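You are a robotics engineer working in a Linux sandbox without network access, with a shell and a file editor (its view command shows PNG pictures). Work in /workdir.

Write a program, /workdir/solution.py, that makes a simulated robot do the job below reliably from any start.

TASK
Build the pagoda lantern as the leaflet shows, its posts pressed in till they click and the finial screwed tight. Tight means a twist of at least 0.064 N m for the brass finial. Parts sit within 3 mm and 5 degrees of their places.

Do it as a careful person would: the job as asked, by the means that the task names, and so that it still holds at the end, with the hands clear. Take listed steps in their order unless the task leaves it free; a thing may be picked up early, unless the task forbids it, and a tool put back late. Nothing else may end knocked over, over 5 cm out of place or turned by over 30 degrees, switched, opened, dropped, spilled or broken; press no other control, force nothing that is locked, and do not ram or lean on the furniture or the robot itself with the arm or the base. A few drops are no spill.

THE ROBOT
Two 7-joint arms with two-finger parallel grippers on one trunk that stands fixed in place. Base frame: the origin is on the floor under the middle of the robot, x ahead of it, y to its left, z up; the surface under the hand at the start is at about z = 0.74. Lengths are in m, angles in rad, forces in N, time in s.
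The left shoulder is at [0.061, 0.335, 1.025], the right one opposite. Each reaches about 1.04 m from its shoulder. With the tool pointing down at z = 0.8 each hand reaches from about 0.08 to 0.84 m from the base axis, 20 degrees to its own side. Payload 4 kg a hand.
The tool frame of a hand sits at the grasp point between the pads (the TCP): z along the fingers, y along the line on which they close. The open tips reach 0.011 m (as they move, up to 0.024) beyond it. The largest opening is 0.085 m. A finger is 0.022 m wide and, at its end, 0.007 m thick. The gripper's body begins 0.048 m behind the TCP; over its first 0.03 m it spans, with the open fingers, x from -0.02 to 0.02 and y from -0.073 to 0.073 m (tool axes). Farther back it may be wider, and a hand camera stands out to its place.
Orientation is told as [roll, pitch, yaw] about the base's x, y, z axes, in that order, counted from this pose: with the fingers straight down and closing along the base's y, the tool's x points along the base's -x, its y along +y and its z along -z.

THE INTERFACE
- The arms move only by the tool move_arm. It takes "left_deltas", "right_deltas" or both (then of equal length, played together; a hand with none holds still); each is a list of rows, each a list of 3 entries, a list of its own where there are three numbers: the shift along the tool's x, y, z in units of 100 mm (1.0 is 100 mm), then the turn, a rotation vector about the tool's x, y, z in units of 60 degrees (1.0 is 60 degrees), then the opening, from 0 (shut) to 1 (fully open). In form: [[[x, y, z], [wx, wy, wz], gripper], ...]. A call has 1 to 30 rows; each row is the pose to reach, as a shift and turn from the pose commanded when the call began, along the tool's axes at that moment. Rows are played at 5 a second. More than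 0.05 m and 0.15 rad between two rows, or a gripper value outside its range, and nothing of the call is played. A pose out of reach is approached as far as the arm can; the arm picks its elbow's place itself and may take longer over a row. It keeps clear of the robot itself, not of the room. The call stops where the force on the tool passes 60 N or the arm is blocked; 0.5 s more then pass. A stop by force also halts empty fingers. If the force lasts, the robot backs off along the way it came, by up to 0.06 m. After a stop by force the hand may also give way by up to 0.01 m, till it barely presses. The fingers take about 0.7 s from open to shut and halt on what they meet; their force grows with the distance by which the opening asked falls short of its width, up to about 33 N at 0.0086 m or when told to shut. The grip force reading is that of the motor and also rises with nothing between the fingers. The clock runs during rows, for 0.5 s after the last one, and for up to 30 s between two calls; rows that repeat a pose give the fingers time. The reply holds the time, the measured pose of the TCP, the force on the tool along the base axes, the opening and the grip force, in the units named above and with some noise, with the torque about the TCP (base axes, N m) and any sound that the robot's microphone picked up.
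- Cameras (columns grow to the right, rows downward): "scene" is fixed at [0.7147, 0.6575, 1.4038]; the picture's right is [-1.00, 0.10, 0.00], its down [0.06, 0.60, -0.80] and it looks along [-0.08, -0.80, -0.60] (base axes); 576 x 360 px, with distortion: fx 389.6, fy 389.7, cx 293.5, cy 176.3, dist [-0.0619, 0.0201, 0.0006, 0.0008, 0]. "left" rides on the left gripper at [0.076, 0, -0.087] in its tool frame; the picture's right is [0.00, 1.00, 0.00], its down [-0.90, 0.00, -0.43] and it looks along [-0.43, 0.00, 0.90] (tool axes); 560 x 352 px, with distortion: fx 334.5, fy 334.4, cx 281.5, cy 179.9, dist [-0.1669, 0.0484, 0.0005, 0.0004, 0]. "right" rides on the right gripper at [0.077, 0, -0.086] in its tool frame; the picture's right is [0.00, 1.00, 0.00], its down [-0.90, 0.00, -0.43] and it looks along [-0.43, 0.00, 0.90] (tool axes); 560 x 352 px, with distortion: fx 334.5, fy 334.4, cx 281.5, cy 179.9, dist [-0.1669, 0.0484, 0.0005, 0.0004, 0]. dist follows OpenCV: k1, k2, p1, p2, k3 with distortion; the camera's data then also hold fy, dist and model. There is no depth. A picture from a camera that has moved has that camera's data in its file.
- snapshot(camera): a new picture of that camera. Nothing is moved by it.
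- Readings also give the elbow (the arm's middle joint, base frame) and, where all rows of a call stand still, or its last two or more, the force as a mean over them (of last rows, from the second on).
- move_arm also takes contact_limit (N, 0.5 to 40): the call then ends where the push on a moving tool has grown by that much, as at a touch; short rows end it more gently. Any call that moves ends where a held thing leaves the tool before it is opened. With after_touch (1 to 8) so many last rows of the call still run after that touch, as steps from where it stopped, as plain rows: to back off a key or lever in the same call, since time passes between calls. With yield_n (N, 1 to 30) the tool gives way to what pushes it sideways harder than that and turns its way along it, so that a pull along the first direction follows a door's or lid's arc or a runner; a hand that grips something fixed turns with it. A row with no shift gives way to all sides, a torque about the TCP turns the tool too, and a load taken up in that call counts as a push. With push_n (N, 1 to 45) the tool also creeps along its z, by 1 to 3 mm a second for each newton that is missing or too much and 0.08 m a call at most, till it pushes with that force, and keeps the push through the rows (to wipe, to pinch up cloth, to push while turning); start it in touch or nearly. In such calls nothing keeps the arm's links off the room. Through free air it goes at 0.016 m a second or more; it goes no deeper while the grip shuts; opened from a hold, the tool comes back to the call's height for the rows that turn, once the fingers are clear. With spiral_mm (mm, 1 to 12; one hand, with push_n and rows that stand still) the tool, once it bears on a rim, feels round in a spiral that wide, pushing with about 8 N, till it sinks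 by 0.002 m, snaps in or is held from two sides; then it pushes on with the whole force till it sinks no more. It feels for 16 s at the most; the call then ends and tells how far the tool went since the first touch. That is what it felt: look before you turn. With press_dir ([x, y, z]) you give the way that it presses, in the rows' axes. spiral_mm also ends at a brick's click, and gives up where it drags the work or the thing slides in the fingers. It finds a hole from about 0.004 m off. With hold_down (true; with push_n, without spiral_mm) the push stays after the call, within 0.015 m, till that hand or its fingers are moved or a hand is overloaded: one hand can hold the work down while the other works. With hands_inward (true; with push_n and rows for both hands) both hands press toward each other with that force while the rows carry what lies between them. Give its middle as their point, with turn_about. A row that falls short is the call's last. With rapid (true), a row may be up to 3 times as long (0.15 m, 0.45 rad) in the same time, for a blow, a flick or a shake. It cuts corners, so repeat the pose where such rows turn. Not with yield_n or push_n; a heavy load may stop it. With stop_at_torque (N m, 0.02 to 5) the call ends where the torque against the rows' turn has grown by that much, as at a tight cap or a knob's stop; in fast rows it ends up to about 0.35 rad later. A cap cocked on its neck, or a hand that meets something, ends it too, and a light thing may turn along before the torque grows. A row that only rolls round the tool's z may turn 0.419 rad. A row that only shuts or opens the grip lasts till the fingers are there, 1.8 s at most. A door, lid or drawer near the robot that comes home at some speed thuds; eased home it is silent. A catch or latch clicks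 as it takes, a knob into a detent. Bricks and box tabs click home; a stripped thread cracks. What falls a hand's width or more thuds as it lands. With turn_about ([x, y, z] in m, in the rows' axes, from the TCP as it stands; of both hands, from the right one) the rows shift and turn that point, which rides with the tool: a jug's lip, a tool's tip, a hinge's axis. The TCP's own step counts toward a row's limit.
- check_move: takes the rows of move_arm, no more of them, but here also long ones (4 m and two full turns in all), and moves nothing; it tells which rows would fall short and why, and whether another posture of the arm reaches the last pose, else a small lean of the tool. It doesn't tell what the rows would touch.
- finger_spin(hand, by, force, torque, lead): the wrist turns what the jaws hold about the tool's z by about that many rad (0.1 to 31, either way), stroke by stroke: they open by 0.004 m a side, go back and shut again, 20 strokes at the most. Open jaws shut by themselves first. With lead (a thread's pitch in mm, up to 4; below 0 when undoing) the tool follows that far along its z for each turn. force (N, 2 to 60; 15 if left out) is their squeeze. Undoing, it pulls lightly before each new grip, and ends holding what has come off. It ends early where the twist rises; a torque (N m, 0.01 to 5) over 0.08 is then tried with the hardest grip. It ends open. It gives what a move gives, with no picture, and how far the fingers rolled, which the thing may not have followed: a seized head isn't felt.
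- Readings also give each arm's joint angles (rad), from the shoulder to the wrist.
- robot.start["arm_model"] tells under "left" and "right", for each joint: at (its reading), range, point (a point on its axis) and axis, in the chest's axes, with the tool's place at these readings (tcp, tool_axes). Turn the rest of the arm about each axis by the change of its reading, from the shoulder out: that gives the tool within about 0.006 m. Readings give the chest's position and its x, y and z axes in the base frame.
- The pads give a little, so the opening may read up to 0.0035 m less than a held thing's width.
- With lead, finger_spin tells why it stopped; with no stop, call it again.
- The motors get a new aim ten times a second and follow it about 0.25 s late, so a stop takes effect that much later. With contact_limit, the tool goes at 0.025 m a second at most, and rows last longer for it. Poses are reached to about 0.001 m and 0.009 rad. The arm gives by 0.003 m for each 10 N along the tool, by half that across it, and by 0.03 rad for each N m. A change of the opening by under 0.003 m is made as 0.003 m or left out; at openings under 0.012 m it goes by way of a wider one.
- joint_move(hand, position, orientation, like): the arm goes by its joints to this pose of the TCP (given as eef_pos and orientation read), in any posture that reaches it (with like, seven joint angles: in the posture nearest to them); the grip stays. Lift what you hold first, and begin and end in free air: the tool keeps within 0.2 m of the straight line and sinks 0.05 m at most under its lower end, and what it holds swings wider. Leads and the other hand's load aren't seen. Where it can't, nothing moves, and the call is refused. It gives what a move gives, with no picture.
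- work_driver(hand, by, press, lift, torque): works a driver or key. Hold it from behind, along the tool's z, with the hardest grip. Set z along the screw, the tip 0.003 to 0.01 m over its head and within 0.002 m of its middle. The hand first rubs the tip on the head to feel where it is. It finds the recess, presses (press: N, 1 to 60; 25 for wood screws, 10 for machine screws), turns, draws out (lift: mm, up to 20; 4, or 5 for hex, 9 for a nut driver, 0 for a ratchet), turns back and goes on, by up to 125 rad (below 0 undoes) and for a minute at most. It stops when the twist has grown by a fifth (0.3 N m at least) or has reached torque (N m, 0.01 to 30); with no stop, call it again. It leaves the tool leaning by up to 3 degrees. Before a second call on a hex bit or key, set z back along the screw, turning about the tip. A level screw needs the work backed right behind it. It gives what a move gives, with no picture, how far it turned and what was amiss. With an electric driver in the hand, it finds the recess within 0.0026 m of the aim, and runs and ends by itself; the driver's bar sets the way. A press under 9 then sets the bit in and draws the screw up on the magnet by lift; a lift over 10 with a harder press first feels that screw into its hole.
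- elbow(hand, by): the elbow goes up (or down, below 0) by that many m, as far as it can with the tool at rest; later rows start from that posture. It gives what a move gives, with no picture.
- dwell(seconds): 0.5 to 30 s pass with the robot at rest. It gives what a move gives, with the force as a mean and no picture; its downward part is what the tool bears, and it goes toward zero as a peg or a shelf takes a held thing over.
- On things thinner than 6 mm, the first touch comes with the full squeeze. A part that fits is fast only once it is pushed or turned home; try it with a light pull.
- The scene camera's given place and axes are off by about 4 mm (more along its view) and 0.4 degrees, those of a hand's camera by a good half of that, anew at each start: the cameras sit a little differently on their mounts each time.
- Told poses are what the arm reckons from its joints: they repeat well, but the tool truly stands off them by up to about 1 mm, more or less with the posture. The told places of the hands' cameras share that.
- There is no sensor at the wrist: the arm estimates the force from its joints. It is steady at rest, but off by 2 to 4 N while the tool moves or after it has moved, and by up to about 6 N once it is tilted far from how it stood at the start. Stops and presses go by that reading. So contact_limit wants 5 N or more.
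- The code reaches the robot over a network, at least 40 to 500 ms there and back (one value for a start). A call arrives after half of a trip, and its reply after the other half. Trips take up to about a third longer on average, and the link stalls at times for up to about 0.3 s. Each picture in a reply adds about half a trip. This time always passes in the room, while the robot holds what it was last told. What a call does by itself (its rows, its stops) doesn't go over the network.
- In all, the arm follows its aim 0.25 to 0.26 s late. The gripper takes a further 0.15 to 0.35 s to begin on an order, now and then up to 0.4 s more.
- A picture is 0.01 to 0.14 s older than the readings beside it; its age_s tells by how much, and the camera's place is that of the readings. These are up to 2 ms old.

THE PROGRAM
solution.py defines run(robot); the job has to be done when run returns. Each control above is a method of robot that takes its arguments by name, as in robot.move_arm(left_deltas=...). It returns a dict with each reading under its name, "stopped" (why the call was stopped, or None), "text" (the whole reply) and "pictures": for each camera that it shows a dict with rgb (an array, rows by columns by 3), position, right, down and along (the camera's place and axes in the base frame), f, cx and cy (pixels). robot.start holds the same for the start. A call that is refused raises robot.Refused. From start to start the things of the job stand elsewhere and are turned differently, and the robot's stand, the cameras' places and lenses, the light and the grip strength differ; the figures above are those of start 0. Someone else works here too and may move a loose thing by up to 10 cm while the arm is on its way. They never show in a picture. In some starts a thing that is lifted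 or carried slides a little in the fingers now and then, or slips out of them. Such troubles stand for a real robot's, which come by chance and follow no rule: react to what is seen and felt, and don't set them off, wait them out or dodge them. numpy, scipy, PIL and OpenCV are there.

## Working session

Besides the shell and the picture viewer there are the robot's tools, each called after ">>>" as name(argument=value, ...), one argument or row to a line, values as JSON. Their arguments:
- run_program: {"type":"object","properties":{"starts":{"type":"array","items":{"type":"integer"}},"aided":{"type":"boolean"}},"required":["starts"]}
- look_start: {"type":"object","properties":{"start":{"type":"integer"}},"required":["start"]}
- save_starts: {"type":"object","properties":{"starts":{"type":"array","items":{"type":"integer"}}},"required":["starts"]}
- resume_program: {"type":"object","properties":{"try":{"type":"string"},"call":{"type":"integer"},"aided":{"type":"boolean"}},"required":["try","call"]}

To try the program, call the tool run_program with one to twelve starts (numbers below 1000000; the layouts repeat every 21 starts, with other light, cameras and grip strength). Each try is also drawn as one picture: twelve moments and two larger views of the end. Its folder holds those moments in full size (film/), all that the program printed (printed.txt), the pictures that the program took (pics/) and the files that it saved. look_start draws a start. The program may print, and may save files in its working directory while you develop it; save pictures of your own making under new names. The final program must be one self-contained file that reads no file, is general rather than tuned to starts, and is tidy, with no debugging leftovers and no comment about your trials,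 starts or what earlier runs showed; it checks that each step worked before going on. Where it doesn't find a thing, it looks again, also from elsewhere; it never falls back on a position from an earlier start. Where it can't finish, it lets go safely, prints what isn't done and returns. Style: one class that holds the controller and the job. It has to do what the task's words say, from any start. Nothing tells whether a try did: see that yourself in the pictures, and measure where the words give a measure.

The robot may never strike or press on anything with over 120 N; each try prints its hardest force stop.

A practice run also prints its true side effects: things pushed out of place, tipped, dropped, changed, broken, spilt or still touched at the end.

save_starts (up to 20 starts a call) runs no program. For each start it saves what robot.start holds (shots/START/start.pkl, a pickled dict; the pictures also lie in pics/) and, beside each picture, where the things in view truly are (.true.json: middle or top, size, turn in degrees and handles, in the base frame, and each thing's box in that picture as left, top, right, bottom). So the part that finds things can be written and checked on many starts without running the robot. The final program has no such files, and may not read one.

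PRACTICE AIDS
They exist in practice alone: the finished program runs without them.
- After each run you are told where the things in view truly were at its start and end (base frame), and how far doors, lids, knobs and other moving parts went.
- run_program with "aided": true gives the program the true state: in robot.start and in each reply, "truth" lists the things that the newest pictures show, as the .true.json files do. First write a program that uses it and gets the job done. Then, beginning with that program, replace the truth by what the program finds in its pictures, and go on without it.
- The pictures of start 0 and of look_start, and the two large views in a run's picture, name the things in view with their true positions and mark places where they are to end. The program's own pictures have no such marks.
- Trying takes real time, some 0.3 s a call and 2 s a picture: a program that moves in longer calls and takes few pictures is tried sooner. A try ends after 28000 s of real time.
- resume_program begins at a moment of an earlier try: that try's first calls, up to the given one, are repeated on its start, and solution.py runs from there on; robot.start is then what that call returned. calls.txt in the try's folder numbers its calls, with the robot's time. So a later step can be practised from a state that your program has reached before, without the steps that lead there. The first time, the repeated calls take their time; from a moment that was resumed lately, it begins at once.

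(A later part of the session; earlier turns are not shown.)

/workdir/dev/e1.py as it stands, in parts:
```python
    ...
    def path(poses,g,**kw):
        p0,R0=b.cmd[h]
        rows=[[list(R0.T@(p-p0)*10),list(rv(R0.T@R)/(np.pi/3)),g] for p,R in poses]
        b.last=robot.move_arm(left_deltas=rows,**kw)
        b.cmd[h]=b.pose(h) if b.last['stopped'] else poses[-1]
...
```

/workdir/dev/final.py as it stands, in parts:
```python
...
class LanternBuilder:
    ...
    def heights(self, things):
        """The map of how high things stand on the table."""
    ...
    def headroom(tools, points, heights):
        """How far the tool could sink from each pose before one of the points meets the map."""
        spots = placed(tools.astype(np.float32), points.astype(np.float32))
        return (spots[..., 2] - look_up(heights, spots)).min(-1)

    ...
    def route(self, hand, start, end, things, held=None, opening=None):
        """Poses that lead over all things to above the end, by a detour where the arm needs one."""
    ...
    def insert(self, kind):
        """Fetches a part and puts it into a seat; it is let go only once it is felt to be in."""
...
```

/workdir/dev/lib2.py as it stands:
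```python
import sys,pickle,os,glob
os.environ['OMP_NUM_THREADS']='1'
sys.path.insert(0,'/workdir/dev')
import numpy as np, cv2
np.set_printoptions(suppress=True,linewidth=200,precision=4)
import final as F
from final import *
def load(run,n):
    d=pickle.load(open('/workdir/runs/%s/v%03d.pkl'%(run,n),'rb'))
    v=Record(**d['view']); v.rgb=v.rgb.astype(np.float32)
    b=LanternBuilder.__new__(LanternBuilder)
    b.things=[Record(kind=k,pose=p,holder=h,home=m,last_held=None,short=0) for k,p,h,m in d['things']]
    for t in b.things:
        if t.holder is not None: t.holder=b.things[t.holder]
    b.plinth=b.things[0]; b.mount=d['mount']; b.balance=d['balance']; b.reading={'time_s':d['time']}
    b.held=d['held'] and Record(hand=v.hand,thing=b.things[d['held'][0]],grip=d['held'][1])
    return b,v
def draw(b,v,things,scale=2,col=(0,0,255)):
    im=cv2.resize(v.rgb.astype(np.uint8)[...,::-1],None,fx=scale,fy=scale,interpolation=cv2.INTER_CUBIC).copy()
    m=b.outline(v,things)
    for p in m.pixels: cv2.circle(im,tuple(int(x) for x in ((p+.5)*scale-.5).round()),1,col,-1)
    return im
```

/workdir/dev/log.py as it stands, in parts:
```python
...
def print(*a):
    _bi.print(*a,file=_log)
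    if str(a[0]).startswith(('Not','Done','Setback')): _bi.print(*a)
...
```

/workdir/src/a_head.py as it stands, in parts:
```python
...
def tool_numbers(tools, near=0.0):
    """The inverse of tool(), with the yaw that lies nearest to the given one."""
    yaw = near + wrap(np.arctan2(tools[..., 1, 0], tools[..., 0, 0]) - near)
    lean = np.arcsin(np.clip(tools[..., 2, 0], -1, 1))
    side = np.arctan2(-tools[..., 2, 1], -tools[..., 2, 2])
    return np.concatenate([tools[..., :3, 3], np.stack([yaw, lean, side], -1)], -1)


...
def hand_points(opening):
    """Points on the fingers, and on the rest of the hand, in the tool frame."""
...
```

```bash
cd /workdir; grep -n "roof" runs/024_start46/log.txt | head -5; grep -n "roof" runs/024_start42/log.txt | head -5;  grep -n -A3 "put_aside post" runs/024_start45/log.txt | tail -4; awk '$2>445 && $2<470' runs/024_start45/q.txt | cut -c1-170; cat > /tmp/s.py <<'E'
import sys; sys.path.insert(0,'/workdir/dev')
from lib2 import *
import re
ims=[]
for s,k in ((47,0),(43,0),(44,0),(46,0),(48,0),(49,0)):
    run='024_start%d'%s
    ts=[float(l.split()[0]) for l in open('/workdir/runs/%s/log.txt'%run) if 'put_aside post -> False' in l]
    ns=[int(f[-7:-4]) for f in sorted(glob.glob('/workdir/runs/%s/v*.pkl'%run)) if pickle.load(open(f,'rb'))['time']<=ts[k]+0.1]
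    print(run,ns[-1])
    for n in ((ns[-3],ns[-2],ns[-1],ns[-4]) if s==47 else (ns[-3],)):
        b,v=load(run,n); im=v.rgb.astype(np.uint8)[...,::-1][:300,40:520].copy(); cv2.putText(im,'%d v%d'%(s,n),(5,20),0,0.6,(0,0,255),2); ims.append(im)
cv2.imwrite('/workdir/view/s.png',np.vstack([np.hstack(ims[k:k+3]) for k in range(0,9,3)]))
m=cv2.imread(sorted(glob.glob('/workdir/runs/024_start45/map*.png'))[-1]); f=cv2.imread(sorted(glob.glob('/workdir/runs/024_start45/film/*'))[8]); 
cv2.imwrite('/workdir/view/s2.png',np.hstack([m,cv2.resize(f,(640,400))]))
E
python3 /tmp/s.py
```

```text
5:  79.9   fit v8 roof q 0.85 d [-3.3 -0.4 -0. ] err [-0.3 -0.4  0.5] tilt 0
45: 269.6   fit v38 roof q 0.89 d [-5.6  1.8  0. ] err [ 0.4 -0.2  0.5] tilt 0
46: 269.6 find roof True
82: 453.4   fit v56 roof q 0.89 d [0.2 0.1 0. ] err [ 0.6 -0.2  0.5] tilt 0
92: 486.3   fit v64 roof q 0.88 d [ 0.1 -0.1  0. ] err [ 0.7 -0.3  0.5] tilt 0
5:  81.5   fit v8 roof q 0.81 d [-5.1  0.9  0. ] err [-1.1 -0.1  0.5] tilt 0
18: 157.8   fit v26 roof q 0.83 d [-0.1  0.1  0. ] err [-1.2 -0.1  0.5] tilt 0
32: 234.2   fit v40 roof q 0.76 d [-3.3  2.7  0. ] err [-1.3 -0.3  0.5] tilt 0
33: 234.2 find roof True
48: 314.0   fit v54 roof q 0.77 d [0.2 0.2 0. ] err [-1.2 -0.1  0.5] tilt 0
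75: 445.6 put_aside post -> True [ 0.546 -0.596  0.748] up 0.00
76- 448.0   fit v55 post q 0.98 d [0.6 1.9 0. ] err [ 1.3  0.4 -0.1] tilt 90
77-Setback: something is in the way of the post
78- 486.3   fit v63 plinth q 0.87 d [-0.1 -0.1  0. ] err [-0.4 -0.   0.5] tilt 0
right 445.6 -0.695 0.885 -0.206 1.279 0.33 0.941 -1.182 0.5471 -0.6927 0.8157 -1.5626 0.128 0.002 0.0314 -1.1 -0.9 -1.1
right 448.0 -0.901 1.272 -0.396 0.539 0.028 1.677 -0.857 0.5454 -0.7012 0.8145 -1.5706 -0.471 -0.0 0.0314 -1.2 0.3 0.5
right 448.0 -0.901 1.272 -0.396 0.539 0.028 1.677 -0.857 0.5454 -0.7012 0.8145 -1.5706 -0.471 -0.0 0.0314 -1.2 0.3 0.5
right 449.2 -0.894 1.279 -0.394 0.525 0.03 1.686 -0.853 0.5476 -0.6997 0.8141 -1.5636 -0.471 -0.0 0.0314 -1.0 0.9 0.1
right 451.9 -0.894 1.323 -0.384 0.552 0.028 1.623 -0.829 0.5474 -0.6976 0.7752 -1.5566 -0.477 0.002 0.0314 -2.7 1.9 1.8
right 456.5 -0.309 0.414 -0.555 1.662 0.384 1.03 -0.908 0.5295 -0.3203 0.9746 -0.5286 0.165 -0.005 0.0314 -0.7 0.1 -0.5
right 459.4 0.014 0.243 -0.719 1.667 0.586 0.967 -0.949 0.5201 -0.1236 1.0782 -0.0004 0.501 -0.007 0.0314 -0.2 -0.1 -0.3
right 461.2 0.014 0.243 -0.719 1.667 0.586 0.965 -0.949 0.5201 -0.1236 1.078 -0.0006 0.501 -0.005 0.0851 -0.2 -0.2 -0.3
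right 461.2 0.014 0.243 -0.719 1.667 0.586 0.965 -0.949 0.5201 -0.1236 1.078 -0.0006 0.501 -0.005 0.0851 -0.2 -0.2 -0.3
right 464.1 0.068 0.585 -0.651 1.187 0.684 1.101 -0.764 0.6785 -0.1235 1.0782 0.0026 0.497 -0.005 0.0851 -0.9 -0.3 -0.1
right 464.1 0.068 0.585 -0.651 1.187 0.684 1.101 -0.764 0.6785 -0.1235 1.0782 0.0026 0.497 -0.005 0.0851 -0.9 -0.3 -0.1
right 467.5 -0.511 0.51 -0.794 1.356 0.517 0.941 -0.333 0.6787 -0.3444 1.0786 -0.0016 0.501 0.003 0.0851 -1.1 -0.2 0.0
right 467.5 -0.511 0.51 -0.794 1.356 0.517 0.941 -0.333 0.6787 -0.3444 1.0786 -0.0016 0.501 0.003 0.0851 -1.1 -0.2 0.0
024_start47 41
024_start43 38
024_start44 41
024_start46 42
024_start48 38
024_start49 32
```

View /workdir/view/s.png

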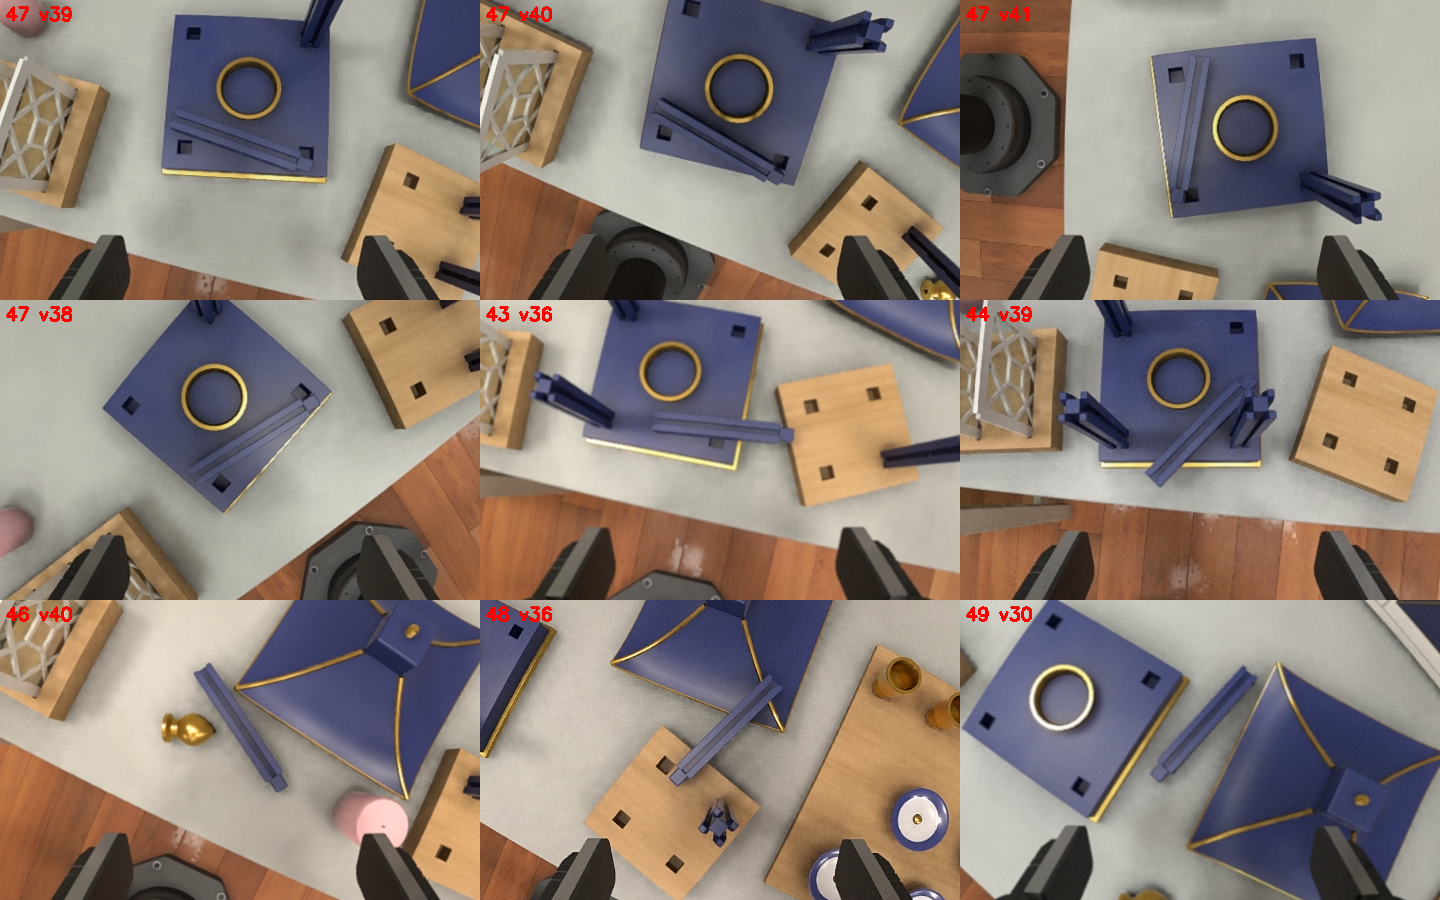

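View /workdir/view/s2.png

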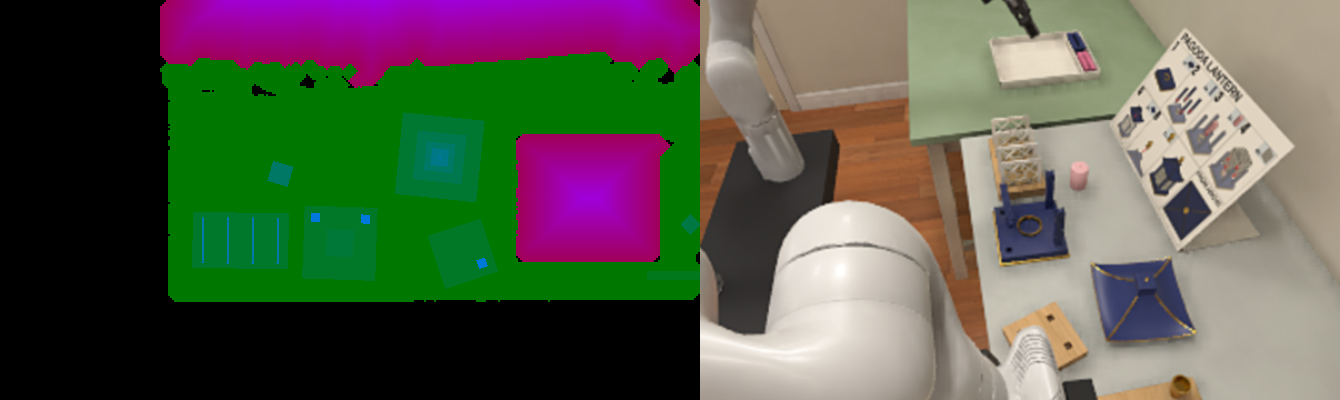

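```bash
cd /workdir; cat > /tmp/s.py <<'E'
import sys; sys.path.insert(0,'/workdir/dev')
from lib2 import *
for s in (42,46):
    last=None
    for f in sorted(glob.glob('/workdir/runs/024_start%d/v*.pkl'%s))[:45]:
        d=pickle.load(open(f,'rb')); c=[x['centre'] for x in d['view']['truth'] if x['name']=='pagoda roof']
        if c and (last is None or np.linalg.norm(np.array(c[0])-last[0])>0.002): print(s,f[-8:],d['time'],c,'previous',last and last[1:])
        if c: last=(c[0],f[-8:],d['time'])
E
python3 /tmp/s.py; grep -v "fit v" runs/024_start46/log.txt | head -24 | cut -c1-140;  awk '$2>180 && $2<203' runs/024_start42/q.txt | cut -d' ' -f1,2,10-
```

```text
42 v001.pkl 17.9 [[0.82, -0.215, 0.784]] previous None
42 v033.pkl 208.1 [[0.85, -0.129, 0.784]] previous ('v032.pkl', 196.8)
46 v001.pkl 18.6 [[0.713, -0.008, 0.784]] previous None
46 v026.pkl 182.1 [[0.686, -0.058, 0.784]] previous ('v025.pkl', 171.7)
  79.9 calibrate left [ 1.3  1.1 -2.1] [-7.   2.9 -0.3] right [-1.7  0.4 -0.1] [ 2.5  6.5 -3.1]
  79.9 map_table cpu 22
 127.4 take plinth left True cost 0.0 [0.763, 0.211, 0.788, -0.415, 0.2, 0.0] op 0.0522 cpu 33
 144.8 take plinth left True cost 0.0 [0.756, 0.197, 0.788, -0.23, 0.2, 0.0] op 0.0522 cpu 35
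 164.7 take plinth left True cost 0.0 [0.757, 0.198, 0.788, -0.444, 0.2, 0.0] op 0.0500 cpu 39
 171.7 bring_plinth_into_reach [0.758 0.198 0.74 ] -0.97 cpu 39
 187.9 take post left True cost 1.6 [0.572, -0.235, 0.861, -1.555, 0.5, -0.0] op 0.0161 cpu 42
 201.3 descend short 10.3 off [-0.3  0.6]
 204.6 call move_arm ['the left tool went since the first touch: [0.0004, 0.0001, -0.0093]', 'stopped in row 3 (left hand): it sank and bear
 204.6 push 12 F [-1.8, -0.5, 1.3]
 204.6 lower post short 0.8 [0.826, 0.191, 0.864, -0.948, 0.503, -0.012]
 216.7 push 15 F [-1.7, -1.7, 14.1]
 218.5 call move_arm ['heard: snap']
 218.5 push 25 F [-11.4, -0.3, 24.7]
 219.7 press post height 0.2 True
 233.2 take post left True cost 0.6 [0.572, -0.178, 0.862, -1.557, 0.3, -0.0] op 0.0161 cpu 43
EMULATED drop of post row 7 [ 0.618 -0.02   0.901 -1.331  0.298 -0.003]
Setback: the post slipped out of the fingers
 269.6 find roof True
 269.6 pin_down post 0.89 up -0.00 [0.593 0.013 0.747] err [ 0.7 -0.8 -1.2] tilt 90
 299.8 pin_down post 0.83 up 0.00 [0.593 0.014 0.747] err [ 0.7 -0.5 -0.8] tilt 90
 299.8 map_table cpu 65
 299.8 put_aside post -> False [ 0.563 -0.037  0.747] up 0.00
 328.4 take post left True cost 1.3 [0.627, -0.182, 0.861, 0.016, 0.4, -0.0] op 0.0161 cpu 67
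right 181.2 0.6955 -0.2342 0.9249 1.4926 0.249 0.0 0.0849 1.5 0.1 0.6
right 181.2 0.6955 -0.2342 0.9249 1.4926 0.249 0.0 0.0849 1.5 0.1 0.6
right 189.4 0.6955 -0.1875 0.8139 2.2936 -0.561 0.002 0.0849 -1.0 0.0 0.9
right 191.2 0.6948 -0.1869 0.8136 2.2936 -0.56 0.002 0.0443 -1.0 -0.1 1.5
right 191.2 0.6948 -0.1869 0.8136 2.2936 -0.56 0.002 0.0443 -1.0 -0.1 1.5
right 192.3 0.6955 -0.1877 0.8136 2.2846 -0.56 0.002 0.0443 -0.9 -0.2 2.6
right 195.0 0.6955 -0.188 0.7682 2.2846 -0.562 0.002 0.0443 0.9 0.3 1.3
right 196.8 0.6955 -0.188 0.7682 2.2846 -0.562 0.002 0.0267 0.8 0.2 1.5
right 196.8 0.6955 -0.188 0.7682 2.2846 -0.562 0.002 0.0267 0.8 0.2 1.5
right 201.9 0.6949 -0.1885 0.8679 0.3506 0.344 0.002 0.0 0.3 -1.0 0.4
```

```bash
cd /workdir; awk '$2>168 && $2<184' runs/024_start46/q.txt | cut -d' ' -f1,2,10-; cat > /tmp/s.py <<'E'
import sys; sys.path.insert(0,'/workdir/dev')
from lib2 import *
b,v=load('024_start46',25); b2,v2=load('024_start46',26)
st=pickle.load(open(sorted(glob.glob('/workdir/runs/024_start46/state*.pk'))[0],'rb')); b.clutter,b.bare,b.shoulder=st['clutter'],st['bare'],st['shoulder']; b.opening={'left':0.07}
r=b.route('left',v.tool,v2.tool,b.things,None,0.032)
h=b.heights(b.things); pts=np.vstack(hand_points(0.07))
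for t in r: print(tool_numbers(t).round(3),'%.3f'%b.headroom(t,pts,h))
for n in (25,26): print([(x['centre'],x['yaw']) for x in load('024_start46',n)[1].truth if x['name']=='pagoda roof'])
for n in (32,33): print([(x['centre'],x['yaw']) for x in load('024_start42',n)[1].truth if x['name']=='pagoda roof'])
E
python3 /tmp/s.py; tail -5 runs/024_start46/printed.txt | cut -c1-200; ls runs/024_start46 | grep -v "^v\|^map\|^state"
```

```text
left 168.2 0.7566 0.1982 0.7872 -0.1466 0.202 0.002 0.0504 -2.0 -1.1 -12.5
left 170.2 0.7564 0.1987 0.7873 -0.1486 0.206 0.002 0.07 -1.6 -0.4 -0.2
left 171.7 0.7568 0.198 0.8376 -0.1486 0.208 0.002 0.07 -1.3 -0.5 -0.5
left 171.7 0.7568 0.198 0.8376 -0.1486 0.208 0.002 0.07 -1.3 -0.5 -0.5
left 179.1 0.5931 -0.1924 0.9077 -1.4156 0.468 0.004 0.07 -1.3 -1.9 0.3
left 180.3 0.5751 -0.2358 0.9085 -1.5476 0.505 0.0 0.07 -1.6 -2.6 -0.2
left 182.1 0.5751 -0.2356 0.9084 -1.5466 0.504 0.0 0.0318 -1.6 -2.6 -0.2
left 182.1 0.5751 -0.2356 0.9084 -1.5466 0.504 0.0 0.0318 -1.6 -2.6 -0.2
left 183.5 0.573 -0.2356 0.9082 -1.5566 0.504 0.0 0.0318 -1.8 -3.4 -0.1
[ 0.757  0.198  0.838 -0.149  0.208  0.002] 0.055
[ 0.757  0.198  0.838 -0.149  0.208  0.002] 0.055
[ 0.748  0.176  0.841 -0.218  0.223  0.002] 0.050
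[ 0.739  0.155  0.845 -0.288  0.238  0.002] 0.053
[ 0.73   0.133  0.848 -0.358  0.252  0.002] 0.059
[ 0.72   0.111  0.852 -0.428  0.267  0.002] 0.063
[ 0.711  0.09   0.855 -0.498  0.282  0.002] 0.066
[ 0.702  0.068  0.859 -0.568  0.297  0.001] 0.054
[ 0.693  0.046  0.862 -0.638  0.312  0.001] 0.057
[ 0.684  0.025  0.866 -0.708  0.326  0.001] 0.064
[ 0.675  0.003  0.869 -0.778  0.341  0.001] 0.058
[ 0.666 -0.019  0.873 -0.848  0.356  0.001] 0.038
[ 0.657 -0.04   0.877 -0.917  0.371  0.001] 0.057
[ 0.648 -0.062  0.88  -0.987  0.386  0.001] 0.075
[ 0.639 -0.084  0.884 -1.057  0.4    0.001] 0.094
[ 0.63  -0.106  0.887 -1.127  0.415  0.001] 0.075
[ 0.621 -0.127  0.891 -1.197  0.43   0.001] 0.104
[ 0.611 -0.149  0.901 -1.267  0.445  0.   ] 0.024
[ 0.602 -0.171  0.906 -1.337  0.46   0.   ] 0.019
[ 0.593 -0.192  0.906 -1.407  0.474  0.   ] 0.019
[ 0.584 -0.214  0.906 -1.477  0.489  0.   ] 0.051
[ 0.575 -0.236  0.908 -1.547  0.504  0.   ] 0.072
[ 0.575 -0.236  0.908 -1.547  0.504  0.   ] 0.072
[([0.713, -0.008, 0.784], -98.0)]
[([0.686, -0.058, 0.784], -97.0)]
[([0.82, -0.215, 0.784], -90.0)]
[([0.85, -0.129, 0.784], -88.0)]
Setback: the hands can't bring the post to its place
Setback: the hands can't bring the post to its place
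Setback: the hands can't bring the post to its place
Setback: the hands can't bring the post to its place
Not done: roof, votive, finial, post, pane, pane, pane, pane
calls.txt
film
film.png
log.txt
pics
printed.txt
q.txt
solution.py
```

```bash
cd /workdir; ls; wc -l src/*
```

```text
__pycache__
dev
pics
runs
sheet.py
shots
solution.py
src
start0
view
  123 src/a2_shapes.py
  204 src/a_head.py
  135 src/b_arm.py
  241 src/c_plan.py
  118 src/d1_fit.py
  155 src/d2_find.py
   77 src/d3_fallen.py
  315 src/e_job.py
 1368 total
```

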